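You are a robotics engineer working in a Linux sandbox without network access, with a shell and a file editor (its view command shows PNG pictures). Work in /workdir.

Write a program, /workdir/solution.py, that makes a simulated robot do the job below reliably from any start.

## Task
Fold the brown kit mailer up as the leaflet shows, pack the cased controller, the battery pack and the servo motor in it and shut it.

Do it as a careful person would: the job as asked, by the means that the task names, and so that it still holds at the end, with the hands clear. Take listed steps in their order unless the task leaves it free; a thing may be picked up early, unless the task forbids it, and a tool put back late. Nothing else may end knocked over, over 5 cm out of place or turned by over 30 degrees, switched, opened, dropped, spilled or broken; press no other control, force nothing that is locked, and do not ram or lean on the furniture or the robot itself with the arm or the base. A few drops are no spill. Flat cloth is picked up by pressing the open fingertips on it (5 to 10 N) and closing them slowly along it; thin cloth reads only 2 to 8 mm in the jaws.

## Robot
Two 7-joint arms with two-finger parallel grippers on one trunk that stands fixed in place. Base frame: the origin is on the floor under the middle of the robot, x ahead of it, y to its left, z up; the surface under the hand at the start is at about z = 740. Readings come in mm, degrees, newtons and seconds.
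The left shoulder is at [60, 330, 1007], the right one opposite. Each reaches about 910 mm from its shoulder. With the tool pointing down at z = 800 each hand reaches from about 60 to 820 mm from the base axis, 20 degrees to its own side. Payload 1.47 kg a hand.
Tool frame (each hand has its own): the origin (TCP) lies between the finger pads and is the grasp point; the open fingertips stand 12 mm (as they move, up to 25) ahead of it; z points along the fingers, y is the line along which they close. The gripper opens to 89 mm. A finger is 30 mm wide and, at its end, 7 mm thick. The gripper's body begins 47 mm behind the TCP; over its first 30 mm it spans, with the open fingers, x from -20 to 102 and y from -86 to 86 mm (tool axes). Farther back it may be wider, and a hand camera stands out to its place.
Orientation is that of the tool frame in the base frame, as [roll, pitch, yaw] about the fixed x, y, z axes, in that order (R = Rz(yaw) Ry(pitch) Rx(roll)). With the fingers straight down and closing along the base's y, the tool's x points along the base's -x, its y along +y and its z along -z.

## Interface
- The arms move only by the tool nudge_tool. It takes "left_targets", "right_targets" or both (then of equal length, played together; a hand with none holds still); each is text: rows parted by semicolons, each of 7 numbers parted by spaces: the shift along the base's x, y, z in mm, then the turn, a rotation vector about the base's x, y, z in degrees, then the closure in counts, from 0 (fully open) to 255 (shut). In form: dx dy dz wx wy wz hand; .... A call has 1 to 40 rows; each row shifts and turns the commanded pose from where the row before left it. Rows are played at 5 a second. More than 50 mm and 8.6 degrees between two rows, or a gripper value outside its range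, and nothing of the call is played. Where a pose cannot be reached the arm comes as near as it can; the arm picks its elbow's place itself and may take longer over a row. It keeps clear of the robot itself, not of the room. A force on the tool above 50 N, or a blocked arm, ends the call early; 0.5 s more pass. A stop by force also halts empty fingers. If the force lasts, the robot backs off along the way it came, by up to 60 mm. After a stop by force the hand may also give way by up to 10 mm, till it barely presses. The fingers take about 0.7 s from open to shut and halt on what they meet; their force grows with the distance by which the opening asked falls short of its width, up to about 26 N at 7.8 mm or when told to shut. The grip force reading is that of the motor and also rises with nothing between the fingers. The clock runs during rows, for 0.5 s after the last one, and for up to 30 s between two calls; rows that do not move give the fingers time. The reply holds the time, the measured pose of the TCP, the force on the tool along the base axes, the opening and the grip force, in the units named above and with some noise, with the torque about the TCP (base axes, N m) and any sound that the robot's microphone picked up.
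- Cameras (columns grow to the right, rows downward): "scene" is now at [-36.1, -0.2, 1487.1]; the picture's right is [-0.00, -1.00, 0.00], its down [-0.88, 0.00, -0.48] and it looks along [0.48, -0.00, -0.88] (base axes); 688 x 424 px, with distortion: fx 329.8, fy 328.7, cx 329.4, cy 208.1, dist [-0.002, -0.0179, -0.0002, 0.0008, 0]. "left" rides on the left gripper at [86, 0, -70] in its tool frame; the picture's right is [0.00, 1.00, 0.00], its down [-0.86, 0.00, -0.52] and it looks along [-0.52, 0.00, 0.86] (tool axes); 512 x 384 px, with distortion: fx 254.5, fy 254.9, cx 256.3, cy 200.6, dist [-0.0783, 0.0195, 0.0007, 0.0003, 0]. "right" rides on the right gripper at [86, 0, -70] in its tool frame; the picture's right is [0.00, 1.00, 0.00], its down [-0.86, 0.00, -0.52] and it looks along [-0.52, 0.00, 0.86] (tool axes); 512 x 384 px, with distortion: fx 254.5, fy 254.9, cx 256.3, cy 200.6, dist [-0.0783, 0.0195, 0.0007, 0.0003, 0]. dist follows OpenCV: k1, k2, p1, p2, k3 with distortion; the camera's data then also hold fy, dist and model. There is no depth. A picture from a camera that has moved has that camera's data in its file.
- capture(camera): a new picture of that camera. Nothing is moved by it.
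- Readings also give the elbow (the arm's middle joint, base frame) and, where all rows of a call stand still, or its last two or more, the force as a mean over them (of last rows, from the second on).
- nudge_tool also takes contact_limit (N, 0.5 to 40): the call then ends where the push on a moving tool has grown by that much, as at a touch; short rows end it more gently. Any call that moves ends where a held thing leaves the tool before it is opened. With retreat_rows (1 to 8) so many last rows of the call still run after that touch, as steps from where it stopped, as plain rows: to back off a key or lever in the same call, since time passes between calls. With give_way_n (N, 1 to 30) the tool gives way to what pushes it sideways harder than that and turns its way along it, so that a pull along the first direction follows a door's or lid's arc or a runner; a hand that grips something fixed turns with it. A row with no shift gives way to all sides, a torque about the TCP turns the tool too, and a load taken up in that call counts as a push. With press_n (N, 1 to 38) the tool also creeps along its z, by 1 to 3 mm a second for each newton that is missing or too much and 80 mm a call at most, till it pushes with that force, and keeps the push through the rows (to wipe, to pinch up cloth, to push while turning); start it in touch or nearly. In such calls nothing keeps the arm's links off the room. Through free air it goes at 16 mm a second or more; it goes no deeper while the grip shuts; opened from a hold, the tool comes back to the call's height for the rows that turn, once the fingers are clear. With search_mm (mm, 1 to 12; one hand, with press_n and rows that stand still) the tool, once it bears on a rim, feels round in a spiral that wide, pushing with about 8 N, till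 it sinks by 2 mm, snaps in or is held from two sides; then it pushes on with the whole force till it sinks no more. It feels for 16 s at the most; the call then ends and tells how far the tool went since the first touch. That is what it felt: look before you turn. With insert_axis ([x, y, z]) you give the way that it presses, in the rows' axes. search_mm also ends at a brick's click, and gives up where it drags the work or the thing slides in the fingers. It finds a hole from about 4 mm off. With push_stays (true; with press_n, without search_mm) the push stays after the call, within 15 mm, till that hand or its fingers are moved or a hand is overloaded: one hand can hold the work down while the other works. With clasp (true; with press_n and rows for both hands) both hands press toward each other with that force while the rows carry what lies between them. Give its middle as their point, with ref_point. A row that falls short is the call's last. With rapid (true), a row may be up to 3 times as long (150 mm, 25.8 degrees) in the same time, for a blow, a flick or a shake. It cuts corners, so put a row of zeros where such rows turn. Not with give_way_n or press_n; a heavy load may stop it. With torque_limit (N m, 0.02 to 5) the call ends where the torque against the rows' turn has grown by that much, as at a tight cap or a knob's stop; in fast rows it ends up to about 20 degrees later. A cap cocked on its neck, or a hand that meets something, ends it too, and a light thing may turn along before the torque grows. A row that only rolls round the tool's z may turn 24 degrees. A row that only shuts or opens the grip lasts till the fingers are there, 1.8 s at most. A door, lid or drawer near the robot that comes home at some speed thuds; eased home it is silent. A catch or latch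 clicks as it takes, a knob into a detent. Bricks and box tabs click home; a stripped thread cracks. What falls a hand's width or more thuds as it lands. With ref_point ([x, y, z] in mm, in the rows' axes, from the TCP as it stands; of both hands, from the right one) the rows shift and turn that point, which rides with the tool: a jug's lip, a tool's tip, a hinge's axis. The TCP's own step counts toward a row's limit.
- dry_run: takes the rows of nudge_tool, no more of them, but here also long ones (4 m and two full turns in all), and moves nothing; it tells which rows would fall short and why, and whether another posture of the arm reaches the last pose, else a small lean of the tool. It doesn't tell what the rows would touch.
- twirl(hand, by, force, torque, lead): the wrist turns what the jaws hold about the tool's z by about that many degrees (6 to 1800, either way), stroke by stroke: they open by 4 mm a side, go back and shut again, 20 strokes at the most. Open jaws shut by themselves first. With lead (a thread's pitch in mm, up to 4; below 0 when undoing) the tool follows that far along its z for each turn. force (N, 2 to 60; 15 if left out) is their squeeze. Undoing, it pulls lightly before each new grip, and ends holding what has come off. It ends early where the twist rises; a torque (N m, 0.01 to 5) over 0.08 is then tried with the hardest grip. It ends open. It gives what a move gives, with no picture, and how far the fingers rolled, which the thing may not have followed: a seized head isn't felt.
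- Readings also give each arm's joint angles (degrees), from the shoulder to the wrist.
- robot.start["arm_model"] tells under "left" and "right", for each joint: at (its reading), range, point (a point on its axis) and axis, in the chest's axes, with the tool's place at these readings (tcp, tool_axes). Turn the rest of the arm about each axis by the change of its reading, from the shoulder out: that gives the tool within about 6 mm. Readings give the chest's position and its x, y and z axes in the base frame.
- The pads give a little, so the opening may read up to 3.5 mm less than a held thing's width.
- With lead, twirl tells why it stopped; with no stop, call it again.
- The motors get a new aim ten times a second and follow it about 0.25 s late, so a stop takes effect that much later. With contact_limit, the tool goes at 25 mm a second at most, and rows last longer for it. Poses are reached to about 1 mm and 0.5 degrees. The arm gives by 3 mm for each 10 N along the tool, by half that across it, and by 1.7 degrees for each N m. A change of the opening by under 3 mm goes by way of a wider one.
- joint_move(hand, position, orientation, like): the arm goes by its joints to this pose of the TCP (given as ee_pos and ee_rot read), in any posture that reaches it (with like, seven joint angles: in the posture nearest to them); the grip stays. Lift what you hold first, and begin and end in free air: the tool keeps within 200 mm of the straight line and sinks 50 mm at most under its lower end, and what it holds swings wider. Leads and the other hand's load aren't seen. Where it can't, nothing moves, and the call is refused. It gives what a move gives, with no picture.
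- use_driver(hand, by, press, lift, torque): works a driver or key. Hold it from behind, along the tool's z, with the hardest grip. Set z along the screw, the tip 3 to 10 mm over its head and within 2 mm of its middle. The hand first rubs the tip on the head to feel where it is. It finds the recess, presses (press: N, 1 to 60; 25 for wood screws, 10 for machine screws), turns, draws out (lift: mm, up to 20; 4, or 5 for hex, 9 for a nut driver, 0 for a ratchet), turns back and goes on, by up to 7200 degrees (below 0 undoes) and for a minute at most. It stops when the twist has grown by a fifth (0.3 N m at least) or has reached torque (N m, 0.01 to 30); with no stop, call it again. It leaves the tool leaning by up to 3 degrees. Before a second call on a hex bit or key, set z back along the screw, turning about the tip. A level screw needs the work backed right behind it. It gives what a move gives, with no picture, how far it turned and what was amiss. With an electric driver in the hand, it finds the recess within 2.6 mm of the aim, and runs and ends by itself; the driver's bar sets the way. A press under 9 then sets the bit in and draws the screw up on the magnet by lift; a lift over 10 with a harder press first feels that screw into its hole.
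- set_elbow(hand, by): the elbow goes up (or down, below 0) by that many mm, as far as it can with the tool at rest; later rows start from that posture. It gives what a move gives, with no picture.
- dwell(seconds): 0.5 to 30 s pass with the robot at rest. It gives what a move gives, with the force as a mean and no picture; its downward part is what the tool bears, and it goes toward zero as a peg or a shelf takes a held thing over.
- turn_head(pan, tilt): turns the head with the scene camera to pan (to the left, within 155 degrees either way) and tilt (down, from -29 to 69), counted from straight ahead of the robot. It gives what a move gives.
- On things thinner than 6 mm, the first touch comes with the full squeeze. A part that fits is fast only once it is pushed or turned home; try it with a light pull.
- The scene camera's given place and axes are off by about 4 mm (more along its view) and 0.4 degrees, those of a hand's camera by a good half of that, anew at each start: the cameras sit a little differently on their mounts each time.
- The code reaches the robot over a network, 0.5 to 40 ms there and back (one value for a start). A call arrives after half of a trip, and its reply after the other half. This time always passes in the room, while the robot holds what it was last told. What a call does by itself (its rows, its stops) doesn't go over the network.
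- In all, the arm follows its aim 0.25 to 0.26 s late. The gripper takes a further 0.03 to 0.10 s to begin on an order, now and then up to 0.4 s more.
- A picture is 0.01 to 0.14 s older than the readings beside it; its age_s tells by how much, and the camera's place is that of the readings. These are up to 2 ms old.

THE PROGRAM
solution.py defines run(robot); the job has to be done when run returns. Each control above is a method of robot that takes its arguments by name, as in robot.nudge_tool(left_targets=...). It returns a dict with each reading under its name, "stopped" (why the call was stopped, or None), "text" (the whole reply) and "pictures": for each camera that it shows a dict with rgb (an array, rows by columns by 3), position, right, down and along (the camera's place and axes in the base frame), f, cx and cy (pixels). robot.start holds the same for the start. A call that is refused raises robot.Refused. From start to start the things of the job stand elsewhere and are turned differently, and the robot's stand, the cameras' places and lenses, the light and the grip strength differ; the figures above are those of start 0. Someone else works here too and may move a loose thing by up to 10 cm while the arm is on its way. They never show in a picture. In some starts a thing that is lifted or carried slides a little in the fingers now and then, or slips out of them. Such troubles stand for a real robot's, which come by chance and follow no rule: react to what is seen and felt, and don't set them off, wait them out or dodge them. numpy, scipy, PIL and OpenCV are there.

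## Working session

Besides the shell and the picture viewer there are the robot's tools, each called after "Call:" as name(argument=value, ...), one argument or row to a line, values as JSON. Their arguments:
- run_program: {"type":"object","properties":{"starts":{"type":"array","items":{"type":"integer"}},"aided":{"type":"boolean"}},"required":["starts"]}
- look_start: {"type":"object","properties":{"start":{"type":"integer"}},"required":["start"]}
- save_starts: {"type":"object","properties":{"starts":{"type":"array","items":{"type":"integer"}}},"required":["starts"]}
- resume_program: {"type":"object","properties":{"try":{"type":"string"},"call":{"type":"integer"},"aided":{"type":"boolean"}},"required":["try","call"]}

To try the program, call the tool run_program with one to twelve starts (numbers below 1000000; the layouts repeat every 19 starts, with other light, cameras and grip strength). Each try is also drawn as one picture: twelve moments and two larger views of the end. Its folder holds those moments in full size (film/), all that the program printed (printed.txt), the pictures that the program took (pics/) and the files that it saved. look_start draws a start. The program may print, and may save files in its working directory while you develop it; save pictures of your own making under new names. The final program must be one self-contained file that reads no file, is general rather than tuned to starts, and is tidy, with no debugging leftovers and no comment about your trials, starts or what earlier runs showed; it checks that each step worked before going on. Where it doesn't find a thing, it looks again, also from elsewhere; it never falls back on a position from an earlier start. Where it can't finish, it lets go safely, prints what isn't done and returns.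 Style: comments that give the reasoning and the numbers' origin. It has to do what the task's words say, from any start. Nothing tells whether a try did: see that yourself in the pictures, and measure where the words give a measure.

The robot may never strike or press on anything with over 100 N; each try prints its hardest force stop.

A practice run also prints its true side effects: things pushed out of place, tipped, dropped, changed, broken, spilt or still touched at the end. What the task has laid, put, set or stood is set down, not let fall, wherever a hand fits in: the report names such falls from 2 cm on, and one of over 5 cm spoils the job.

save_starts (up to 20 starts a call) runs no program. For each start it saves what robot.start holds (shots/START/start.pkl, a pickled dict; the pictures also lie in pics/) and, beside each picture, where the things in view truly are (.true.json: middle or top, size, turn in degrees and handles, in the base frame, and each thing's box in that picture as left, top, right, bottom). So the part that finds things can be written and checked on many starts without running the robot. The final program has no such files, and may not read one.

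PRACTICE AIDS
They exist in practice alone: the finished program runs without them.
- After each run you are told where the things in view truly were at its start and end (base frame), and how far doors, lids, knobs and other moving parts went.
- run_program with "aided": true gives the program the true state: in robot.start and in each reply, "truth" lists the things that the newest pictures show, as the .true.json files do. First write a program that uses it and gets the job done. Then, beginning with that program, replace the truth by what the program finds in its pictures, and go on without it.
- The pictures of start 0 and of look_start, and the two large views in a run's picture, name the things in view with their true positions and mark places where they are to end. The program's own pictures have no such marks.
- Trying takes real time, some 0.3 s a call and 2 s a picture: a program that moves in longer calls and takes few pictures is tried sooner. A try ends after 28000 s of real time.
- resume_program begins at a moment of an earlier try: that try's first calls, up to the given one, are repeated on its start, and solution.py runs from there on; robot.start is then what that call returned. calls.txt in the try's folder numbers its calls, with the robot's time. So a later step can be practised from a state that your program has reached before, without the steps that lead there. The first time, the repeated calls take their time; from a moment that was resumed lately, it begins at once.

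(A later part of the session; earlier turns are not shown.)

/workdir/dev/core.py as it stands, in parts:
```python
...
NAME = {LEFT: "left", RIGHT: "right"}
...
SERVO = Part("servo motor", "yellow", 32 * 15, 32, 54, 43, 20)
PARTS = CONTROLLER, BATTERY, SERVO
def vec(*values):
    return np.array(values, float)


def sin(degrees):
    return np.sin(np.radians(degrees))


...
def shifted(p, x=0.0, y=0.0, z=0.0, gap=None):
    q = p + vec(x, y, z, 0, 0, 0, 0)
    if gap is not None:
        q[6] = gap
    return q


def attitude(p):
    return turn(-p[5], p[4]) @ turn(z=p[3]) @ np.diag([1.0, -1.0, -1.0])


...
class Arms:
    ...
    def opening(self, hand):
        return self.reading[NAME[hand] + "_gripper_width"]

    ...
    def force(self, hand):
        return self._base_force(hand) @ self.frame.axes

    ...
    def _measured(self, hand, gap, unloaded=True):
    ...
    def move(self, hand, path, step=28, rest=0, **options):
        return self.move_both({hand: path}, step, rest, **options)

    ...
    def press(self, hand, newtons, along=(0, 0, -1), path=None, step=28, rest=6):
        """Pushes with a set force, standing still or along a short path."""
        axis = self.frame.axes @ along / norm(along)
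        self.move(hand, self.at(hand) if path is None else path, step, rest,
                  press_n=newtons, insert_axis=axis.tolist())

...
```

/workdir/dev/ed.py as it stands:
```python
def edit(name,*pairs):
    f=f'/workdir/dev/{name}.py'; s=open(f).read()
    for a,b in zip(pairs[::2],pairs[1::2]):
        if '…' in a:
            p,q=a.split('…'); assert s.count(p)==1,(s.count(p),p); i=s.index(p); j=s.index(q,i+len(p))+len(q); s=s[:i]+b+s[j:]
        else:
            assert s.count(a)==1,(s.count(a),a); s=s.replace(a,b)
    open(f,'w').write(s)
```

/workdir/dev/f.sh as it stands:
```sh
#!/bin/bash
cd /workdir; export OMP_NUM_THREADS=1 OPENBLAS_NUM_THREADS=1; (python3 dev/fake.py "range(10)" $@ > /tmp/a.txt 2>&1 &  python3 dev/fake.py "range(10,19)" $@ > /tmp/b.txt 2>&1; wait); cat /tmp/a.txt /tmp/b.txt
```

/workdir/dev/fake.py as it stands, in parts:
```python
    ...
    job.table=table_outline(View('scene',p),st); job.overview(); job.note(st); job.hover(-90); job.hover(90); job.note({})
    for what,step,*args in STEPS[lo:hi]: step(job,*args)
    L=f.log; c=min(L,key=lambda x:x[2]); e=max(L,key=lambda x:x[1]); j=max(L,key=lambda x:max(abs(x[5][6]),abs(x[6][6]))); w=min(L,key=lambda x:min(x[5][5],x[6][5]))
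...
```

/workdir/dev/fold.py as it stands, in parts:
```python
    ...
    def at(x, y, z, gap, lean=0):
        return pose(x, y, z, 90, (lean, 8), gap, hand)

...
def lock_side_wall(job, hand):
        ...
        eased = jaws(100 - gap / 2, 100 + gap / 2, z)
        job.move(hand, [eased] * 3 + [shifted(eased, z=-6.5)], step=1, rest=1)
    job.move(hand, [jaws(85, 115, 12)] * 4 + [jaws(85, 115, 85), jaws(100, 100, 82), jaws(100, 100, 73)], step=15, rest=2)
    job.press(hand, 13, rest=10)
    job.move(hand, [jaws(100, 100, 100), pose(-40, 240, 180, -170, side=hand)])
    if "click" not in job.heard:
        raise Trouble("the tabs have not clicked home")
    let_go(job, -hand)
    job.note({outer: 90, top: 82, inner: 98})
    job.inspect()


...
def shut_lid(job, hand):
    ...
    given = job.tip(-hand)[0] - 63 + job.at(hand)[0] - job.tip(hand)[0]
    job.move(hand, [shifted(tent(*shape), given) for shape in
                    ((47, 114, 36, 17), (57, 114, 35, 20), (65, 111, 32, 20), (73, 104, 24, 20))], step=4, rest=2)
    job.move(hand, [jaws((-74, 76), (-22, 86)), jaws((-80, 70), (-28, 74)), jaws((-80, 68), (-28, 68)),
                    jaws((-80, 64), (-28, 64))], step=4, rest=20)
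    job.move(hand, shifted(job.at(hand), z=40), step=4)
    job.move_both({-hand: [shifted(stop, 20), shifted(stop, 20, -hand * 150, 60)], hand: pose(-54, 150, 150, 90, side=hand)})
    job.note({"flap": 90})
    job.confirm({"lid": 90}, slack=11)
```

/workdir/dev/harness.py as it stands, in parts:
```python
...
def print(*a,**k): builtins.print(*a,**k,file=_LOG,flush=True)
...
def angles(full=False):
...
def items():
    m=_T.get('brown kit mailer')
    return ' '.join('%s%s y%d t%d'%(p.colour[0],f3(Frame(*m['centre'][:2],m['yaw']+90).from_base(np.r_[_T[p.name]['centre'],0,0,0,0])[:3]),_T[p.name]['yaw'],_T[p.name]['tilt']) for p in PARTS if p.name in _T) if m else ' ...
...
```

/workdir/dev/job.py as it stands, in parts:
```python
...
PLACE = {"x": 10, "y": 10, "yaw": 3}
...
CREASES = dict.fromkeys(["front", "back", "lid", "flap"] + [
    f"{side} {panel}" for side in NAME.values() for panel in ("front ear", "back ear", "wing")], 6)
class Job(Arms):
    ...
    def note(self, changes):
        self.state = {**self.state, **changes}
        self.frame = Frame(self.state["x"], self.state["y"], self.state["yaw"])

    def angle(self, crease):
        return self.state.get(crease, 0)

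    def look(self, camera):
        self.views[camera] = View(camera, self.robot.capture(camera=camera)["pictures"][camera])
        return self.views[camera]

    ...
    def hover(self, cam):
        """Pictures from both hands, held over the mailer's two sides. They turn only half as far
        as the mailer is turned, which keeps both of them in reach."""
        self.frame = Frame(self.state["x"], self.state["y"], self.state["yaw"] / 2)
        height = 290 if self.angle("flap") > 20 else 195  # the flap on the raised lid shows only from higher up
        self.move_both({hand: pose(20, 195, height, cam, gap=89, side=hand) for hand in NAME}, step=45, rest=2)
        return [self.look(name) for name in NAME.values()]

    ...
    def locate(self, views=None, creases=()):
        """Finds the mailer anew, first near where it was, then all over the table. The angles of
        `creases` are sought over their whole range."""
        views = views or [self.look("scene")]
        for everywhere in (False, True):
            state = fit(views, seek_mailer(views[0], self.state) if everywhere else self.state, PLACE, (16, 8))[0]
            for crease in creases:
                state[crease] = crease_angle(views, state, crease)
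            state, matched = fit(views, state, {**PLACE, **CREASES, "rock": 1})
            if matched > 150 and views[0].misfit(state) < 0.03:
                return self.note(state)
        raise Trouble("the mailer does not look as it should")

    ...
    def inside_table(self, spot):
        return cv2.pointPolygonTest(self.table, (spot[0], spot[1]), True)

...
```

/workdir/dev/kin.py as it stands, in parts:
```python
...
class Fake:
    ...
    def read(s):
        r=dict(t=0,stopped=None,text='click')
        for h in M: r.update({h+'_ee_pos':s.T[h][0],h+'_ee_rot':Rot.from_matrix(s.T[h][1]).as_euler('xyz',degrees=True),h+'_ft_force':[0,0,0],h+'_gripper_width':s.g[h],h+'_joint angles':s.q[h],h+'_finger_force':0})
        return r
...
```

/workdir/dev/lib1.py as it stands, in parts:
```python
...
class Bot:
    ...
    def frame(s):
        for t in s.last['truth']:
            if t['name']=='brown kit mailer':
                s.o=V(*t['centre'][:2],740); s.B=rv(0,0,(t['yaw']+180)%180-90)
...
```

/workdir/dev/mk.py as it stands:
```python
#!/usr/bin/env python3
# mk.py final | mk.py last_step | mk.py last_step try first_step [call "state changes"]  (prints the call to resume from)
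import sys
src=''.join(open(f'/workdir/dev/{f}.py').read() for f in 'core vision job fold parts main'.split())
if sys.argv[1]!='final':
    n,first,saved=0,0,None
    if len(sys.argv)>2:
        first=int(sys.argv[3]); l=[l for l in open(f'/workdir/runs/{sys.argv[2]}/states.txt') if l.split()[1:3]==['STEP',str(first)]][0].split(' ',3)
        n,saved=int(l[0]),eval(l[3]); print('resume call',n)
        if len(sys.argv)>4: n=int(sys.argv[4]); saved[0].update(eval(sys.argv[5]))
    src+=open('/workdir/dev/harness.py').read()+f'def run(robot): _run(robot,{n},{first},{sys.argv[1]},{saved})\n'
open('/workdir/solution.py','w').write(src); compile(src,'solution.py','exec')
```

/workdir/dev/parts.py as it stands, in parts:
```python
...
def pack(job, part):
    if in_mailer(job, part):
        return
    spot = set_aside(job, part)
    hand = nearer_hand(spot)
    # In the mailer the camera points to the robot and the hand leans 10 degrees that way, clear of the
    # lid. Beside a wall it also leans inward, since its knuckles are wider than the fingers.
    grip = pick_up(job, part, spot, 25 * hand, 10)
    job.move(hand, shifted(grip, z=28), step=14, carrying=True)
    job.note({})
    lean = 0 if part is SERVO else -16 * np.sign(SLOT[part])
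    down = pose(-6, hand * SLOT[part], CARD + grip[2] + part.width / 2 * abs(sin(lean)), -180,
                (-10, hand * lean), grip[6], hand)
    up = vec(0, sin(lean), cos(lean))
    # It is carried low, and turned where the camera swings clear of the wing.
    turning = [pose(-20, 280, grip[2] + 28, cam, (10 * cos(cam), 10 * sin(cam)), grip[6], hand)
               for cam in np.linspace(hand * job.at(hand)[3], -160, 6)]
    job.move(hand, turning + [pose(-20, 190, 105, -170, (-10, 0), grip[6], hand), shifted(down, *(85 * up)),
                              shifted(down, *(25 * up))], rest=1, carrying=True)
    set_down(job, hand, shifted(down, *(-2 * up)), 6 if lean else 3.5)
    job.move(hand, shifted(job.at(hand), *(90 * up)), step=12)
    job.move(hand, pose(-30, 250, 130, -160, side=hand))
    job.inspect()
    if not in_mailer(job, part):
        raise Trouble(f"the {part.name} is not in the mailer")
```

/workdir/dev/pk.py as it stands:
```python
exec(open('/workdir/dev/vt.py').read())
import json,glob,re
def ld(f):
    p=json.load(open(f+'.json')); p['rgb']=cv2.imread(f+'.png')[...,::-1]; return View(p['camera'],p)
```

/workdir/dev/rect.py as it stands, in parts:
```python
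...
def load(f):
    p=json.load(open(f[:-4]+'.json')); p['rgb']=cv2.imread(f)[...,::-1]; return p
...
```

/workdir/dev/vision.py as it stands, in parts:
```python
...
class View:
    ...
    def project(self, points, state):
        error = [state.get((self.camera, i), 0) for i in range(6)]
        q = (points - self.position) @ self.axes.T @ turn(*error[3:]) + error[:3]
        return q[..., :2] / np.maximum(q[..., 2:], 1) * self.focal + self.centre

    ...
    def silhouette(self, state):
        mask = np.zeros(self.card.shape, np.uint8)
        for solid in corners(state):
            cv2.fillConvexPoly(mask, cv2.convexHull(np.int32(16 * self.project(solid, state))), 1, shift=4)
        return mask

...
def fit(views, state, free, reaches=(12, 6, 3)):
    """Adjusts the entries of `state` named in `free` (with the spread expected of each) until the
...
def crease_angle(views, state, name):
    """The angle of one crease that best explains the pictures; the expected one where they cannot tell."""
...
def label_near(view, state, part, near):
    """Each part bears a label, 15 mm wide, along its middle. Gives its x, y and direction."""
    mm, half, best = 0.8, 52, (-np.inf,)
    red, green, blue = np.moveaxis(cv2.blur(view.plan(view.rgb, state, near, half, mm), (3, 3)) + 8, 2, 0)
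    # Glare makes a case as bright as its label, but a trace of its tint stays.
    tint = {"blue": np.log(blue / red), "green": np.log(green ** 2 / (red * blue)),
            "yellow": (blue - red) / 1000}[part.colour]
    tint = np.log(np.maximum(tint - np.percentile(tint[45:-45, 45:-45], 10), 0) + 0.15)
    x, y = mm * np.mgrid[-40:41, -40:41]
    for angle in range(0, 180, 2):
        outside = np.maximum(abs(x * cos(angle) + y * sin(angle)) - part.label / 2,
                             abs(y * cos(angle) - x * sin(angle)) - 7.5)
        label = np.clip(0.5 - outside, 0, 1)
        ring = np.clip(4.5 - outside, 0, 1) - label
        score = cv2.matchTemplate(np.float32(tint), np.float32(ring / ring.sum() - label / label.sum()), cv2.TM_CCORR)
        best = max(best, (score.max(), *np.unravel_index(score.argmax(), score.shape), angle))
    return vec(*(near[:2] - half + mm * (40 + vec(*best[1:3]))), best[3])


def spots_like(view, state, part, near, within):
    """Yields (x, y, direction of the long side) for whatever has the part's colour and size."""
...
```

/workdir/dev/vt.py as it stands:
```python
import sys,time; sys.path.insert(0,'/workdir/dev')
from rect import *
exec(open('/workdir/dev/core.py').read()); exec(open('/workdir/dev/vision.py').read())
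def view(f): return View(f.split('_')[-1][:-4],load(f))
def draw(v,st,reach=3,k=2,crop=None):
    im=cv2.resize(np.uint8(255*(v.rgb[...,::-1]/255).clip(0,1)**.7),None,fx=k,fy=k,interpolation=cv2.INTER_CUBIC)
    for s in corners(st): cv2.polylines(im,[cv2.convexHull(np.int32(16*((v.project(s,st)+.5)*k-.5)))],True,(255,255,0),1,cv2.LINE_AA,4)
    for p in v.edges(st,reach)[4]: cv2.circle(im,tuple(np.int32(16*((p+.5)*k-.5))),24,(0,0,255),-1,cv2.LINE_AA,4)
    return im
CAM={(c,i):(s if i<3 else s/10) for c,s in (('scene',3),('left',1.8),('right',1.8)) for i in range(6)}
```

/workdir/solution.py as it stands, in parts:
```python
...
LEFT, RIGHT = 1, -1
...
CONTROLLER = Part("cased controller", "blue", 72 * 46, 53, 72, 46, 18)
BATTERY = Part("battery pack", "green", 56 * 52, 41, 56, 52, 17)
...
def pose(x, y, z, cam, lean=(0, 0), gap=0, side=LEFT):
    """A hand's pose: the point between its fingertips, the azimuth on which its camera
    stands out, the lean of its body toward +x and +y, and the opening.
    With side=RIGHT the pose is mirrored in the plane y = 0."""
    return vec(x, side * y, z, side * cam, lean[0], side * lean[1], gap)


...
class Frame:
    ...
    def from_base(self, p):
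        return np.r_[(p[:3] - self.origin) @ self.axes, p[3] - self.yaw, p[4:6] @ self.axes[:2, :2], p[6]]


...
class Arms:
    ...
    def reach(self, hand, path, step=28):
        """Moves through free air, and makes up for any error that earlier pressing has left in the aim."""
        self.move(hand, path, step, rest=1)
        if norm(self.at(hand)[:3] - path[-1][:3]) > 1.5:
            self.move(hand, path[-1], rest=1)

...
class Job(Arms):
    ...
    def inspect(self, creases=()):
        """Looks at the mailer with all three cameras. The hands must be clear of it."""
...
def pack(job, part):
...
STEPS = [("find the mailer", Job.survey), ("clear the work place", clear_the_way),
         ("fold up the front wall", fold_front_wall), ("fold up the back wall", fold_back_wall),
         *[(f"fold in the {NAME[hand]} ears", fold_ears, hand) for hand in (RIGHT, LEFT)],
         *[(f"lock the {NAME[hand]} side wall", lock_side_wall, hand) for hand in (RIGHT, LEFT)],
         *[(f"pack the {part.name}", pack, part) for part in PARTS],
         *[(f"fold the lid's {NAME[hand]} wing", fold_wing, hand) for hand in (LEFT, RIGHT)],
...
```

View /tmp/m.png

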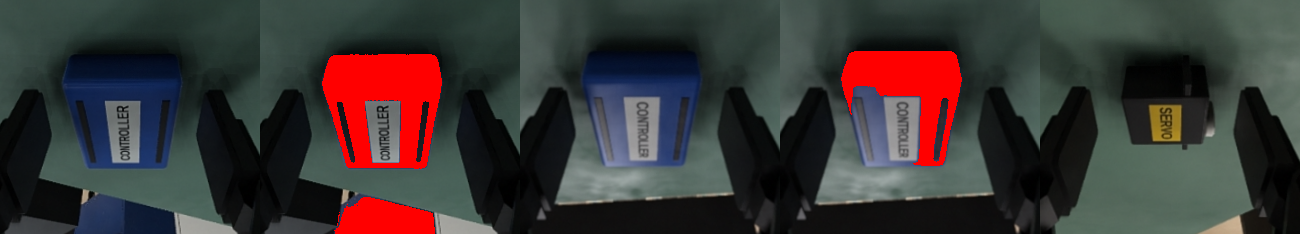

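```bash
cd /workdir; python3 - <<'E'
import sys; sys.path.insert(0,'dev')
from ed import edit
edit('vision','''Gives its x, y and direction."""''','''Gives its x, y and direction,
    and how well it stands out."""''','''vec(*best[1:3]))), best[3])''','''vec(*best[1:3]))), best[3]), best[0]''',
'''            yield label_near(view, state, part, middle + vec(*(mm * vec(*cv2.minAreaRect(hull)[0]) - within), 0))''',
'''            centre = middle + vec(*(mm * vec(*cv2.minAreaRect(hull)[0]) - within), 0)
            spot, contrast = label_near(view, state, part, centre)
            if contrast > 0.0:
                yield spot''')
edit('job','''    def find(self, part):''','''    def spots(self, view, part, near=(500, 0), within=690):
        """Where a picture shows that part on the table, the nearest find first."""
        return sorted((spot for spot in spots_like(view, self.state, part, near, within) if self.inside_table(spot) > 0),
                      key=lambda spot: norm(spot[:2] - near[:2]))

    def find(self, part):''','''            for spot in spots_like(view, self.state, part, (500, 0), 690):
                if self.inside_table(spot) > 0:
                    return spot''','''            for spot in self.spots(view, part):
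                return spot''')
edit('parts','next(spots_like(job.look(NAME[hand]), job.state, part, spot, 180), None)','next(iter(job.spots(job.look(NAME[hand]), part, spot, 180)), None)',
'< 10 and abs','< 13 and abs',
'''            job.move(hand, shifted(grip, gap=width - 12), rest=3)  # 8 mm short gives the full force''',
'''            # The fingers meet it slowly; 8 mm short of its width they have their full force.
            job.move(hand, [shifted(grip, gap=width + more) for more in (12, 6, 2, -2, -6, -12)], rest=2)''',
'spots_like(job.views["scene"], job.state, kind, (500, 0), 690)','job.spots(job.views["scene"], kind)',
'spots_like(job.views[name], job.state, part, middle, 150)','job.spots(job.views[name], part, middle, 150)')
E
cat > /tmp/t.py <<'E'
exec(open('/workdir/dev/pk.py').read())
ln=label_near; R={}
def label_near(v,st,p,c):
    s,k=ln(v,st,p,c); R.setdefault((p.colour,v.camera=='scene'),[]).append((round(float(k),2),cur[5:],*s[:2].astype(int).tolist())); return s,k
for d in ['runs/058_start%d'%n for n in(12,16,9,15,18)]+['runs/055_start6']:
    fs=sorted(glob.glob(d+'/s*.png'),key=lambda f:int(re.findall(r's(\d+).png',f)[0]))
    for f in fs[:1]+[f for f in fs if 200<int(re.findall(r's(\d+).png',f)[0])<262]:
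        cur=f[:-4]; v=ld(cur); c=v.position+v.axes[2]*(755-v.position[2])/v.axes[2][2]
        for p in PARTS: list(spots_like(v,{},p,*(((500,0),690) if v.camera=='scene' else (c,180))))
for k,r in R.items(): r.sort(); print(k,len(r),np.percentile([x[0] for x in r],(0,5,10,20,30,50,100)).round(2),r[:2])
import pickle; pickle.dump(R,open('/tmp/R.pkl','wb'))
E
python3 /tmp/t.py
cat > dev/m.py <<'E'
import glob,re,sys,numpy as np
K={2:['F'],3:['B'],4:['rfe','rbe'],5:['lfe','lbe'],11:['lw'],12:['rw'],13:['tk'],14:['lid']}; R={}; M=[]
for d in sum((glob.glob(f'/workdir/runs/{a}_*') for a in sys.argv[1:]),[]):
    for sec in re.split(r'^== (?=\d)',open(d+'/log.txt').read(),flags=re.M)[1:]:
        n=int(sec.split()[0]); L=[l for l in sec.split('\n') if 'SEEN' in l]; M+=[(float(re.search(r'mis(\S+)',l)[1]),n,d[-7:]) for l in L]
        for k in K.get(n,[]) if L else []:
            a=[re.search(rf' {k}=(\S+)',h) for h in L[-1].split('|')]; R.setdefault(k,[]).append([int(x[1]) if x else 0 for x in a])
for k,r in R.items(): r=np.array(r); print(k,'seen',r[:,0].min(),r[:,0].max(),'true',r[:,1].min(),r[:,1].max(),'err',(r[:,0]-r[:,1]).min(),(r[:,0]-r[:,1]).max())
print(sorted(M)[-5:])
E
python3 dev/m.py 058
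```

```text
('blue', True) 21 [1.  1.  1.  1.1 1.2 1.3 1.5] [(1.01, '055_start6/s253', 443, -62), (1.02, '055_start6/s220', 443, -62)]
('green', True) 19 [1.2 1.2 1.2 1.2 1.2 1.3 1.4] [(1.21, '058_start15/s210', 542, 350), (1.21, '058_start15/s230', 542, 350)]
('yellow', True) 23 [0.2 0.2 0.2 0.3 0.3 0.3 0.3] [(0.23, '058_start16/s4', 741, 137), (0.24, '055_start6/s220', 577, 351)]
('blue', False) 47 [0.1 0.1 0.1 0.2 0.2 1.2 1.7] [(0.08, '058_start16/s220', 183, -681), (0.08, '058_start16/s243', 11, -754)]
('green', False) 21 [0.7 0.7 0.9 0.9 0.9 1.2 1.8] [(0.7, '058_start9/s231', 437, 62), (0.74, '058_start9/s250', 442, 65)]
('yellow', False) 12 [0.3 0.3 0.4 0.4 0.4 0.5 0.5] [(0.32, '058_start9/s249', 438, -6), (0.36, '058_start9/s250', 439, 2)]
F seen 85 88 true 85 86 err 0 2
B seen 80 82 true 79 82 err 0 1
rfe seen 80 86 true 81 84 err -1 4
rbe seen 64 82 true 64 82 err -1 0
lfe seen 83 85 true 81 84 err 0 4
lbe seen 80 82 true 79 81 err 0 2
lw seen 88 90 true 89 90 err -2 1
rw seen 88 91 true 88 91 err -1 1
tk seen 38 46 true 39 46 err -1 0
lid seen 82 83 true 91 91 err -9 -8
[(0.015, 13, 'start10'), (0.015, 13, 'start11'), (0.015, 13, 'start13'), (0.017, 13, 'start17'), (0.017, 13, 'start19')]
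```

```bash
cd /workdir; python3 - <<'E'
import pickle; R=pickle.load(open('/tmp/R.pkl','rb')); print([x[0] for x in R['blue',False]][12:26])
exec(open('/workdir/dev/pk.py').read())
d='runs/058_start9'; l=open(d+'/states.txt').readlines()[-1].split(' ',2); n=int(l[0]); st=eval(l[2])
vs=[ld(f'{d}/s{k}') for k in (n,n-2,n-1)]
P={"x": 10, "y": 10, "yaw": 3}
st=fit(vs,st,P,(16,8))[0]; print({k:round(v) for k,v in st.items() if isinstance(k,str)}, crease_angle(vs,st,'lid'))
ims=[]
for v in vs:
    c=v.project(vec(st['x'],st['y'],780),st); im=draw(v,st,6,3); x,y=(c*3).astype(int); y=min(y,im.shape[0]-250); ims.append(im[y-250:y+250,x-230:x+230])
cv2.imwrite('/tmp/m.png',np.hstack(ims))
E
```

```text
[0.2, 0.22, 0.23, 0.23, 0.64, 0.81, 0.99, 1.09, 1.11, 1.11, 1.15, 1.18, 1.2, 1.23]
{'x': 424, 'y': 1, 'yaw': 0, 'front': 91, 'back': 90, 'lid': 90, 'flap': 90, 'left front ear': 82, 'left back ear': 81, 'left wing': 87, 'right front ear': 83, 'right back ear': 83, 'right wing': 91, 'rock': 0, 'right outer': 90, 'right top': 82, 'right inner': 98, 'left outer': 90, 'left top': 82, 'left inner': 98} 90
```

View /tmp/m.png

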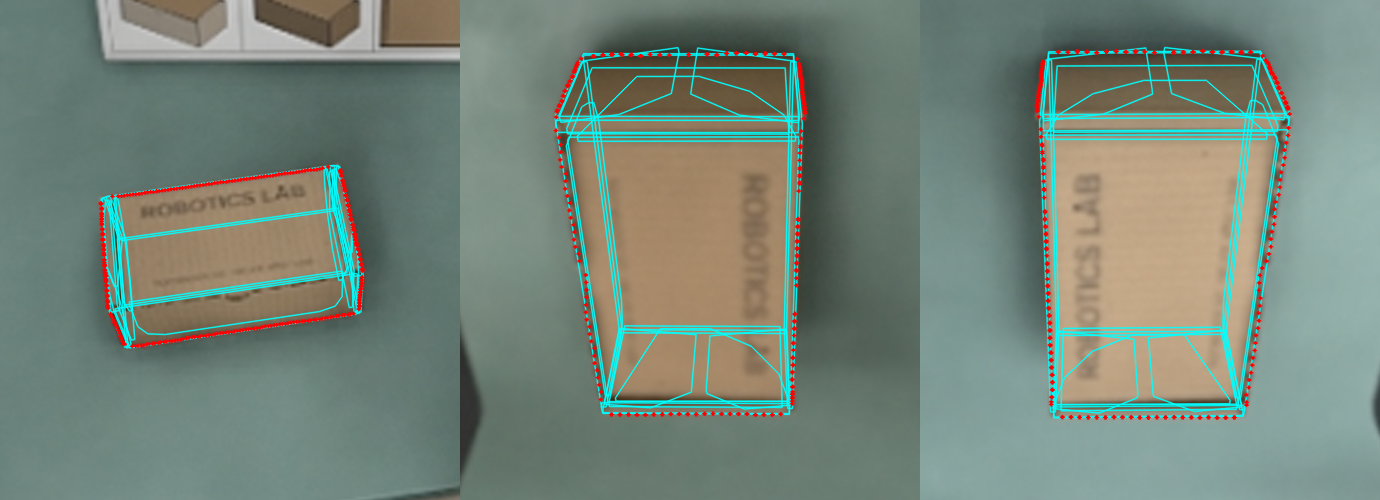

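```bash
cd /workdir; python3 - <<'E'
import sys; sys.path.insert(0,'dev')
from ed import edit
edit('vision','(blue - red) / 1000','(blue - red) / 150','''            if contrast > 0.0:''','''            if contrast > 0.42:  # midway between plain blue furniture and a label in glare''')
edit('job','''        height = 290 if self.angle("flap") > 20 else 195  # the flap on the raised lid shows only from higher up''',
'''        # The flap on the raised lid shows only from higher up.
        height = 290 if self.angle("flap") > 20 + self.angle("lid") else 195''',
'''            state, matched = fit(views, state, {**PLACE, **CREASES, "rock": 1})''','''            shut = state.get("lid", 0) >= 85  # then the outline tells nothing more of the creases
            state, matched = fit(views, state, PLACE if shut else {**PLACE, **CREASES, "rock": 1})''')
edit('fold','job.note({outer: 90, top: 82, inner: 98})','job.note({outer: 90, top: 82, inner: 98, NAME[hand] + " front ear": 90, NAME[hand] + " back ear": 90})','slack=11','slack=5')
exec(open('/workdir/dev/pk.py').read())
for d in glob.glob('runs/05[58]_*'):
    if '== END' not in open(d+'/log.txt').read(): continue
    l=open(d+'/states.txt').readlines()[-1].split(' ',2); n=int(l[0]); st=eval(l[2])
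    vs=[ld(f'{d}/s{k}') for k in (n,n-2,n-1)]
    st=fit(vs,st,{"x": 10, "y": 10, "yaw": 3},(16,8))[0]
    seen = np.concatenate([(np.float32(view.card) - view.table).ravel() for view in vs])
    s=np.array([seen@np.concatenate([v.silhouette({**st,'lid':a}).ravel() for v in vs]) for a in(75,80,85,90,95)]); print(d[5:],(s-s[3]).astype(int),end='; ')
E
```

```text
058_start17 [-637 -264   -5    0    0]; 055_start1 [-1822  -920   -86     0     0]; 058_start18 [-636 -261   -1    0    0]; 058_start10 [-521 -181   -1    0    0]; 055_start14 [-190  -33    0    0    0]; 058_start19 [-579 -203   -2    0    0]; 055_start6 [-2013 -1083  -162     0     0]; 058_start15 [-591 -228   -2    0    0]; 058_start9 [-578 -206    0    0    0]; 055_start4 [-1831  -982  -124     0     0]; 058_start8 [-535 -208    0    0    0]; 058_start13 [-609 -229    0    0    0]; 058_start11 [-461 -155    0    0    0]; 055_start2 [-1856 -1020  -147     0     0]; 
```

```bash
cd /workdir; for d in runs/05[58]_*; do echo -n "${d:14}: "; awk '/^== 8/{f=1} /^== 11/{f=0} f' $d/log.txt | grep set_down | awk 'NR%2==1' | sed -E 's/^[0-9]+ t[0-9]+ set_down .//; s/ (row|box|[A-Za-z]+=).*//; s/ F\([^ ]+ [^ ]+ ([^)]+)\)/ F\1/' | tr '\n' '|'; echo; done; grep -h -i -E "thud|left the tool" runs/05[58]_*/log.txt | sed -E 's/^[0-9]+ t[0-9]+ ([a-z_]+).*(thud|left the tool).*/\1 \2/' | sort | uniq -c
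```

```text
0: (-5 -55 17) F w46.1 |(-7 53 18) F-1.4 w52.1 |(-6 -2 16) F w43.3 |
1: (-7 -53 17) F w46.3 |(-7 52 21) F w52.1 |(-6 -3 19) F w43.0 |
14: (-7 -53 18) F-1.1 w46.1 |(-5 52 19) F w52.0 |(-6 -2 15) F w42.8 |
2: (-5 -54 19) F w45.8 |(-6 52 16) F-1.3 w51.8 |(-6 -4 14) F-0.7 w42.9 |
3: (-6 -54 19) F w46.2 |(-5 52 19) F w52.1 |(-7 -4 15) F w43.1 |
4: (-2 -52 19) F w46.0 |(-5 53 19) F-2.0 w52.0 |(-5 -3 24) F w43.0 |
5: (-8 -55 18) F w46.2 |
6: (-6 -54 18) F-1.1 w46.0 |(-7 53 19) F-1.2 w52.5 |(-6 -2 14) F w43.2 |
10: (-4 -53 18) F w46.1 |(-7 53 17) F w52.2 |(-5 -2 16) F w43.3 |
11: (-8 -54 19) F w45.8 |(-8 53 21) F w51.9 |(-5 -3 15) F w42.9 |
12: 
13: (-6 -52 25) F w45.9 |(-7 53 19) F-1.4 w52.0 |(-6 -3 22) F w43.1 |
15: (-7 -52 24) F w46.0 |(-6 53 19) F w52.0 |(-5 -3 23) F w43.4 |
16: 
17: (-5 -55 18) F w45.9 |(-5 54 20) F w52.0 |(-7 -3 17) F w42.9 |
18: (-9 -53 18) F w46.1 |(-5 53 17) F w51.8 |(-4 -4 16) F w43.2 |
19: (-6 -54 17) F1.7 w45.9 |(-5 53 19) F w52.1 |(-5 -3 15) F w43.2 |
8: (-6 -54 18) F w45.9 |(-6 53 19) F-1.9 w51.9 |(-5 -4 15) F w43.4 |
9: (-5 -56 18) F w46.0 |(-6 53 20) F w52.2 |(-6 -4 15) F w42.8 |
      9 fold_flap left the tool
      2 lift_edge left the tool
      2 shut_lid left the tool
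```

```bash
cd /workdir; for d in runs/05[58]_*; do grep ITEMS $d/log.txt | python3 -c "
import sys,re
L=[re.findall(r'\((\S+) (\S+) \S+\)',l) for l in sys.stdin]
if len(L)>=4: print('${d:14}','b',L[1][0][1],L[3][0][1],'g',L[2][1][1],L[3][1][1],'y',L[3][2][1],end=' | ')"; done; python3 dev/crop.py 2>&1 | tail -1; cat dev/crop.py | head -8; grep -n "SERVO\|servo" dev/stages_v2.py | head
```

```text
0 b -55 -60 g 53 59 y -2 | 1 b -55 -61 g 54 56 y -4 | 14 b -54 -56 g 53 55 y -2 | 2 b -57 -59 g 52 53 y -4 | 3 b -55 -60 g 53 55 y -4 | 4 b -53 -53 g 53 53 y -3 | 6 b -54 -59 g 56 61 y -1 | 10 b -53 -55 g 54 55 y -2 | 11 b -54 -61 g 55 59 y -2 | 13 b -54 -57 g 54 54 y -3 | 15 b -54 -58 g 53 53 y -4 | 17 b -56 -57 g 55 55 y -3 | 18 b -53 -58 g 54 57 y -3 | 19 b -55 -61 g 55 58 y -3 | 8 b -56 -64 g 54 57 y -5 | 9 b -57 -63 g 54 58 y -4 | IndexError: list index out of range
#!/usr/bin/env python3
# usage: crop.py out cols files...  scene pictures cropped around the box, hand pictures whole
import cv2,numpy as np,sys,os
out,cols=sys.argv[1],int(sys.argv[2]); ims=[]
for f in sys.argv[3:]:
    a=cv2.imread(f)
    if a.shape[1]==688: a=a[120:255,225:405]
    else: a=a[::-1,::-1]
```

```bash
cd /workdir; python3 - <<'E'
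import sys; sys.path.insert(0,'dev')
from ed import edit
edit('harness',"for h in paths],angles(),*s.robot.x)","for h in paths],angles(),held(s),*s.robot.x)",
"def f3(","""def held(s):
    if not s.loaded: return ''
    p=s._measured(s.loaded,s.opening(s.loaded),False); c=[((np.array(_T[q.name]['centre'])-p[:3])@attitude(p),_T[q.name]['tilt']) for q in PARTS if q.name in _T]
    d,t=min(c,key=lambda x:norm(x[0])); return 'HELD%s t%d'%(f3(d),t)
def f3(""")
edit('parts','''    """Lowers the load toward p till it touches, and opens by `release` mm."""
    job.move(hand, p, step=2, contact_limit=3, carrying=True)
''','''    """Lowers the load toward p till it touches, which is early if it has slid in the fingers.
    The hand recoils from a touch, so it bears down lightly once more before it opens by `release` mm."""
    down = (p - job.at(hand))[:3]
    job.move(hand, p, step=2, contact_limit=3, carrying=True)
    job.press(hand, 1.5, down, rest=5)
''','6.5 + 15 * abs(sin(lean)) + 4 * (part is SERVO)','4.5 + 15 * abs(sin(lean)) + 5 * (part is SERVO)')
E
dev/mk.py 11 058_start15 8
```

```text
resume call 210
```

Call:
resume_program(
  try="058_start15",
  call=210,
  aided=true,
)

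```text
start 15: the program ran to its end; ended at 615 s after 64 calls; force stops 0; side effects: none; picture: runs/059_start15/film.png
truly, at the start (base frame, mm): brown kit mailer middle [368.0, -137.0, 741.0], turned -51.0 degrees; cased controller middle [388.0, -467.0, 749.0], turned -106.0 degrees; brown kit mailer inside top [371.0, -134.0, 743.0], turned -51.0 degrees; battery pack middle [537.0, 191.0, 748.0], turned 120.0 degrees; servo motor middle [393.0, 175.0, 750.0], turned -39.0 degrees; brown kit mailer left back ear middle [357.0, 15.0, 741.0], turned to 0.0 degrees (shut 90.0, open 0.0); brown kit mailer left lid wing middle [431.0, 64.0, 741.0], turned to 0.0 degrees (shut 90.0, open 0.0); brown kit mailer right outer wall middle [454.0, -242.0, 741.0], turned to -0.0 degrees (shut 90.0, open 0.0); brown kit mailer right front ear middle [379.0, -289.0, 741.0], turned to -0.0 degrees (shut 90.0, open 0.0); brown kit mailer right wall top middle [476.0, -270.0, 741.0], turned to 0.0 degrees (shut 90.0, open 0.0); brown kit mailer front wall middle [299.0, -193.0, 741.0], turned to 0.0 degrees (shut 90.0, open 0.0); brown kit mailer right inner wall middle [498.0, -298.0, 741.0], turned to 0.0 degrees (shut 90.0, open 0.0); brown kit mailer right back ear middle [515.0, -179.0, 741.0], turned to 0.0 degrees (shut 90.0, open 0.0); brown kit mailer back wall middle [437.0, -81.0, 741.0], turned to -0.0 degrees (shut 90.0, open 0.0); brown kit mailer left outer wall middle [282.0, -32.0, 741.0], turned to -0.0 degrees (shut 90.0, open 0.0); brown kit mailer lid middle [504.0, -26.0, 741.0], turned to -0.0 degrees (shut 90.0, open 0.0)
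truly, at the end (base frame, mm): brown kit mailer middle [437.0, 1.0, 741.0], turned -91.0 degrees; cased controller middle [433.0, -60.0, 752.0], turned 179.0 degrees; brown kit mailer inside top [441.0, 1.0, 743.0], turned -91.0 degrees; battery pack middle [437.0, 58.0, 751.0], turned -1.0 degrees; servo motor middle [437.0, -3.0, 753.0], turned 178.0 degrees; brown kit mailer right lid wing middle [495.0, -117.0, 862.0], turned to -0.6 degrees (shut 90.0, open 0.0); brown kit mailer left lid wing middle [500.0, 115.0, 862.0], turned to -1.0 degrees (shut 90.0, open 0.0); brown kit mailer right wall top middle [435.0, -99.0, 807.0], turned to 83.2 degrees (shut 90.0, open 0.0); brown kit mailer left wall top middle [440.0, 101.0, 807.0], turned to 84.0 degrees (shut 90.0, open 0.0); brown kit mailer right outer wall middle [435.0, -103.0, 774.0], turned to 89.6 degrees (shut 90.0, open 0.0); brown kit mailer left outer wall middle [440.0, 104.0, 774.0], turned to 89.6 degrees (shut 90.0, open 0.0); brown kit mailer right back ear middle [468.0, -100.0, 774.0], turned to 89.5 degrees (shut 90.0, open 0.0); brown kit mailer tuck flap middle [498.0, -1.0, 945.0], turned to 1.4 degrees (shut 90.0, open 0.0); brown kit mailer right inner wall middle [435.0, -96.0, 775.0], turned to 96.1 degrees (shut 90.0, open 0.0); brown kit mailer left back ear middle [472.0, 100.0, 774.0], turned to 89.5 degrees (shut 90.0, open 0.0); brown kit mailer left inner wall middle [440.0, 97.0, 775.0], turned to 95.3 degrees (shut 90.0, open 0.0)
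truly, parts that move: brown kit mailer left back ear turns from 90 (shut) to 0 (open) degrees: 0 at the start, -1.1 to 141.8 on the way, 89.5 at the end; brown kit mailer left lid wing turns from 90 (shut) to 0 (open) degrees: 0 at the start, -1.4 to 5.7 on the way, -1 at the end; brown kit mailer right outer wall turns from 90 (shut) to 0 (open) degrees: -0 at the start, -0 to 90.4 on the way, 89.6 at the end; brown kit mailer right front ear turns from 90 (shut) to 0 (open) degrees: -0 at the start, -27.3 to 150.7 on the way, 89.5 at the end; brown kit mailer right wall top turns from 90 (shut) to 0 (open) degrees: 0 at the start, -0.3 to 98.7 on the way, 83.2 at the end; brown kit mailer front wall turns from 90 (shut) to 0 (open) degrees: 0 at the start, -0.9 to 148 on the way, 89.7 at the end; brown kit mailer right inner wall turns from 90 (shut) to 0 (open) degrees: 0 at the start, 0 to 109.1 on the way, 96.1 at the end; brown kit mailer right back ear turns from 90 (shut) to 0 (open) degrees: 0 at the start, -9.5 to 135.6 on the way, 89.5 at the end
```

```bash
cd /workdir; d=$(ls -d runs/* | tail -1); echo $d; grep -E "HELD|^!!|ITEMS" $d/log.txt | cut -c1-120
```

```text
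runs/059_start15
220 t497 pack r(6 1 38) F w45.9  HELD(-4 -0 0) t0
222 t511 pack r(-7 -48 44) F(0.8 -0.5 -1.2) w45.9 rfe=90 HELD(-3 -0 5) t16
223 t514 set_down r(-7 -52 24) F w45.9  HELD(-4 1 4) t16 row 12 (right hand): the force on the tool changed by as much a
224 t515 set_down r(-7 -52 24) F(-0.2 -0.6 1.9) w45.9  HELD(-3 0 5) t16
225 t517 set_down r(-6 -53 22) F  HELD(-1 1 11) t0
ITEMS b(-3 -55 12) y177 t0 g(96 358 8) y120 t0 y(-43 359 10) y-37 t0
241 t545 pack l(5 1 38) F(-0.6 -1.0 -1.6) w51.8  HELD(-5 0 1) t0
242 t552 pack l(-7 45 44) F w51.8  HELD(-4 -0 1) t16
243 t556 set_down l(-6 53 18) F w51.8  HELD(-5 -0 0) t16 row 14 (left hand): the force on the tool changed by as much as
244 t557 set_down l(-6 53 18) F w51.8  HELD(-4 -1 1) t16
245 t558 set_down l(-6 54 15) F  HELD(-3 -1 5) t0
ITEMS b(-3 -55 12) y177 t0 g(-1 54 11) y-1 t0 y(-43 359 10) y-37 t0
261 t585 pack l(5 1 43) F w43.1  HELD(-5 1 3) t0
262 t593 pack l(-8 -2 41) F(-1.0 0.3 -1.1) w43.1  HELD(-5 0 3) t1
263 t597 set_down l(-6 -3 16) F(-0.4 0.9 -1.4) w43.1  HELD(-5 -0 3) t0
264 t598 set_down l(-6 -4 15) F w43.1  HELD(-5 -0 3) t0
265 t600 set_down l(-6 -4 14) F  HELD(-5 -0 2) t0
ITEMS b(-3 -61 12) y179 t0 g(-1 57 11) y-1 t0 y(0 -4 13) y178 t0
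```

```bash
cd /workdir; tail -2 runs/059_start15/calls.txt; cat > dev/e9.py <<'E'

def drag_trials(job,part):
    for part,hand,f in((BATTERY,LEFT,4),(SERVO,LEFT,4),(CONTROLLER,RIGHT,4),(CONTROLLER,RIGHT,8),(BATTERY,LEFT,8)):
        c=_T[part.name]['centre']; p=job.frame.from_base(pose(c[0],c[1],740+part.height,0)); p[3]=90*hand
        job.reach(hand,[shifted(p,z=100),shifted(p,z=5)])
        job.press(hand,f,rest=10); job.press(hand,f,path=shifted(job.at(hand),0,20*hand),step=2,rest=2)
        job.move(hand,shifted(job.at(hand),z=100)); job.look('scene')
        print('TRIAL',part.colour,f,np.subtract(_T[part.name]['centre'],c),_T[part.name]['tilt'])
    job.inspect()
    pack(job,BATTERY)
    for f,d in((4,20),(8,-20),(8,40),(8,-25)):
        c=_T[BATTERY.name]['centre']; p=job.frame.from_base(pose(c[0],c[1],760,0)); p=pose(*p[:3],-180,(-10,-16))
        job.reach(LEFT,[shifted(p,y=-30,z=140),shifted(p,y=-25,z=90),shifted(p,z=9)])
        job.press(LEFT,f,rest=10); job.press(LEFT,f,path=shifted(job.at(LEFT),0,d*.6),step=2,rest=2)
        job.move(LEFT,shifted(job.at(LEFT),y=-25,z=100)); job.look('scene')
        print('TRIAL box',f,d*.6,np.subtract(_T[BATTERY.name]['centre'],c),items())
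STEPS[8]=('trials',drag_trials,0)
E
dev/mk.py 9 058_start15 8; cat dev/e9.py >> solution.py
```

```text
273 615.3 s capture
274 615.3 s capture
resume call 210
```

Call:
resume_program(
  try="058_start15",
  call=210,
  aided=true,
)

```text
start 15: the program ran to its end; ended at 633 s after 82 calls; force stops 0; side effects: none; picture: runs/060_start15/film.png
truly, at the start (base frame, mm): brown kit mailer middle [368.0, -137.0, 741.0], turned -51.0 degrees; cased controller middle [388.0, -467.0, 749.0], turned -106.0 degrees; brown kit mailer inside top [371.0, -134.0, 743.0], turned -51.0 degrees; battery pack middle [537.0, 191.0, 748.0], turned 120.0 degrees; servo motor middle [393.0, 175.0, 750.0], turned -39.0 degrees; brown kit mailer left back ear middle [357.0, 15.0, 741.0], turned to 0.0 degrees (shut 90.0, open 0.0); brown kit mailer left lid wing middle [431.0, 64.0, 741.0], turned to 0.0 degrees (shut 90.0, open 0.0); brown kit mailer right outer wall middle [454.0, -242.0, 741.0], turned to -0.0 degrees (shut 90.0, open 0.0); brown kit mailer right front ear middle [379.0, -289.0, 741.0], turned to -0.0 degrees (shut 90.0, open 0.0); brown kit mailer right wall top middle [476.0, -270.0, 741.0], turned to 0.0 degrees (shut 90.0, open 0.0); brown kit mailer front wall middle [299.0, -193.0, 741.0], turned to 0.0 degrees (shut 90.0, open 0.0); brown kit mailer right inner wall middle [498.0, -298.0, 741.0], turned to 0.0 degrees (shut 90.0, open 0.0); brown kit mailer right back ear middle [515.0, -179.0, 741.0], turned to 0.0 degrees (shut 90.0, open 0.0); brown kit mailer back wall middle [437.0, -81.0, 741.0], turned to -0.0 degrees (shut 90.0, open 0.0); brown kit mailer left outer wall middle [282.0, -32.0, 741.0], turned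 to -0.0 degrees (shut 90.0, open 0.0); brown kit mailer lid middle [504.0, -26.0, 741.0], turned to -0.0 degrees (shut 90.0, open 0.0)
truly, at the end (base frame, mm): brown kit mailer middle [438.0, 3.0, 741.0], turned -91.0 degrees; cased controller middle [390.0, -505.0, 749.0], turned -106.0 degrees; brown kit mailer inside top [442.0, 3.0, 743.0], turned -91.0 degrees; battery pack middle [441.0, 56.0, 751.0], turned 1.0 degrees; servo motor middle [400.0, 380.0, 750.0], turned -37.0 degrees; brown kit mailer lid middle [498.0, 2.0, 861.0], turned to 1.2 degrees (shut 90.0, open 0.0); brown kit mailer tuck flap middle [498.0, 2.0, 945.0], turned to 1.4 degrees (shut 90.0, open 0.0); brown kit mailer left wall top middle [440.0, 103.0, 807.0], turned to 84.0 degrees (shut 90.0, open 0.0); brown kit mailer left lid wing middle [501.0, 118.0, 862.0], turned to -1.0 degrees (shut 90.0, open 0.0); brown kit mailer front wall middle [381.0, 4.0, 774.0], turned to 89.7 degrees (shut 90.0, open 0.0); brown kit mailer right lid wing middle [495.0, -114.0, 862.0], turned to -0.6 degrees (shut 90.0, open 0.0); brown kit mailer back wall middle [495.0, 2.0, 774.0], turned to 87.9 degrees (shut 90.0, open 0.0); brown kit mailer left inner wall middle [440.0, 99.0, 775.0], turned to 95.3 degrees (shut 90.0, open 0.0); brown kit mailer left outer wall middle [440.0, 107.0, 774.0], turned to 89.6 degrees (shut 90.0, open 0.0); brown kit mailer left front ear middle [409.0, 104.0, 773.0], turned to 89.5 degrees (shut 90.0, open 0.0); brown kit mailer left back ear middle [473.0, 102.0, 774.0], turned to 89.5 degrees (shut 90.0, open 0.0)
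truly, parts that move: brown kit mailer left back ear turns from 90 (shut) to 0 (open) degrees: 0 at the start, 0 to 89.5 on the way, 89.5 at the end; brown kit mailer left lid wing turns from 90 (shut) to 0 (open) degrees: 0 at the start, -1 to 0 on the way, -1 at the end; brown kit mailer right outer wall turns from 90 (shut) to 0 (open) degrees: -0 at the start, -0 to 89.6 on the way, 89.6 at the end; brown kit mailer right front ear turns from 90 (shut) to 0 (open) degrees: -0 at the start, -0 to 89.5 on the way, 89.5 at the end; brown kit mailer right wall top turns from 90 (shut) to 0 (open) degrees: 0 at the start, 0 to 83.2 on the way, 83.2 at the end; brown kit mailer front wall turns from 90 (shut) to 0 (open) degrees: 0 at the start, 0 to 89.7 on the way, 89.7 at the end; brown kit mailer right inner wall turns from 90 (shut) to 0 (open) degrees: 0 at the start, 0 to 96.1 on the way, 96.1 at the end; brown kit mailer right back ear turns from 90 (shut) to 0 (open) degrees: 0 at the start, 0 to 89.5 on the way, 89.5 at the end
```

```bash
cd /workdir; d=$(ls -d runs/* | tail -1); echo $d; grep -E -B2 "^TRIAL|^!!" $d/log.txt | grep -E "^TRIAL|^!!|F\(.* [3-9]\.[0-9]\)" | cut -c1-100; sed -i 's/pick_up(job, part, spot, 25 \* hand, 10)/pick_up(job, part, spot, -75 * hand, 10)/' dev/parts.py; sed -i 's/^    for what,step,\*args in STEPS\[lo:hi\]: step(job,\*args)/    for i,(what,step,*args) in list(enumerate(STEPS))[1:hi]:\n        if i==lo>1: f.log.clear()\n        step(job,*args)/' dev/fake.py; dev/f.sh 8 11 | sed 's/ [bgy]\[.*//'
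```

```text
runs/060_start15
216 t495 drag_trials l(93 377 17) F(0.5 -1.2 3.7) F=90 
TRIAL green 4 [ 1. 20.  0.] 0
222 t506 drag_trials l(-47 379 20) F(0.0 -1.2 3.3)  
TRIAL yellow 4 [ 0. 19.  0.] 0
227 t516 drag_trials r(-36 -489 18) F(-0.6 0.9 4.4)  
TRIAL blue 4 [  1. -19.   0.] 0
233 t526 drag_trials r(-34 -507 18) F(0.3 2.3 8.6)  
TRIAL blue 8 [  1. -19.   0.] 0
238 t536 drag_trials l(96 399 17) F(0.2 0.1 7.9)  
TRIAL green 8 [ 1. 20.  0.] 0
272 t603 drag_trials l(-1 65 24) F(0.1 -1.5 3.8)  
TRIAL box 4 12.0 [ 1. 10.  0.] b(-38 -507 9) y-106 t0 g(-1 64 11) y1 t0 y(-44 378 10) y-37 t0
278 t612 drag_trials l(-1 52 24) F(-0.4 3.0 8.3)  
TRIAL box 8 -12.0 [  1. -11.   0.] b(-38 -507 9) y-106 t0 g(0 53 11) y1 t0 y(-44 378 10) y-37 t0
284 t622 drag_trials l(-0 73 23) F(-1.9 -2.5 8.4) box(438 3 741 y-1 t0) 
TRIAL box 8 24.0 [ 2. 16.  0.] b(-39 -509 9) y-106 t0 g(1 67 11) y1 t0 y(-45 376 10) y-37 t0
290 t632 drag_trials l(3 53 24) F(-0.4 3.0 7.6)  
TRIAL box 8 -15.0 [  1. -14.   0.] b(-39 -509 9) y-106 t0 g(2 53 11) y1 t0 y(-45 376 10) y-37 t0
0 clear 58 wr6-plug pack:125 | J7 151 inspect:84 | J6 18 pack:122 
1 clear 58 wr6-plug pack:125 | J7 155 inspect:84 | J6 20 pack:122 
2 clear 58 wr6-plug pack:125 | J7 157 inspect:84 | J6 18 pack:122 
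3 clear 58 wr6-plug pack:125 | J7 150 inspect:84 | J6 19 pack:122 
4 clear 58 wr6-plug pack:125 | J7 157 pick_up:32 | J6 12 pick_up:32 
5 clear 58 wr6-plug pack:125 | J7 156 inspect:84 | J6 18 pack:122 
6 clear 58 wr6-plug pack:125 | J7 154 inspect:84 | J6 18 pack:122 
7 clear 58 wr6-plug pack:125 | J7 153 inspect:84 | J6 20 pack:122 
8 clear 58 wr6-plug pack:125 | J7 156 inspect:84 | J6 18 pack:122 
9 clear 58 wr6-plug pack:125 | J7 152 inspect:84 | J6 19 pick_up:32 
10 clear 58 wr6-plug pack:125 | J7 149 inspect:84 | J6 16 pick_up:32 
11 clear 58 wr6-plug pack:125 | J7 157 inspect:84 | J6 18 pick_up:32 
12 clear 58 wr6-plug pack:125 | J7 155 inspect:84 | J6 18 pack:122 
13 clear 58 wr6-plug pack:125 | J7 154 inspect:84 | J6 13 pick_up:32 
14 clear 58 wr6-plug pack:125 | J7 157 inspect:84 | J6 17 pick_up:32 
15 clear 58 wr6-plug pack:125 | J7 154 inspect:84 | J6 18 pack:122 
16 clear 58 wr6-plug pack:125 | J7 154 inspect:84 | J6 18 pick_up:32 
17 clear 58 wr6-plug pack:125 | J7 153 inspect:84 | J6 10 pick_up:32 
18 clear 58 wr6-plug pack:125 | J7 152 inspect:84 | J6 20 pack:122 
```

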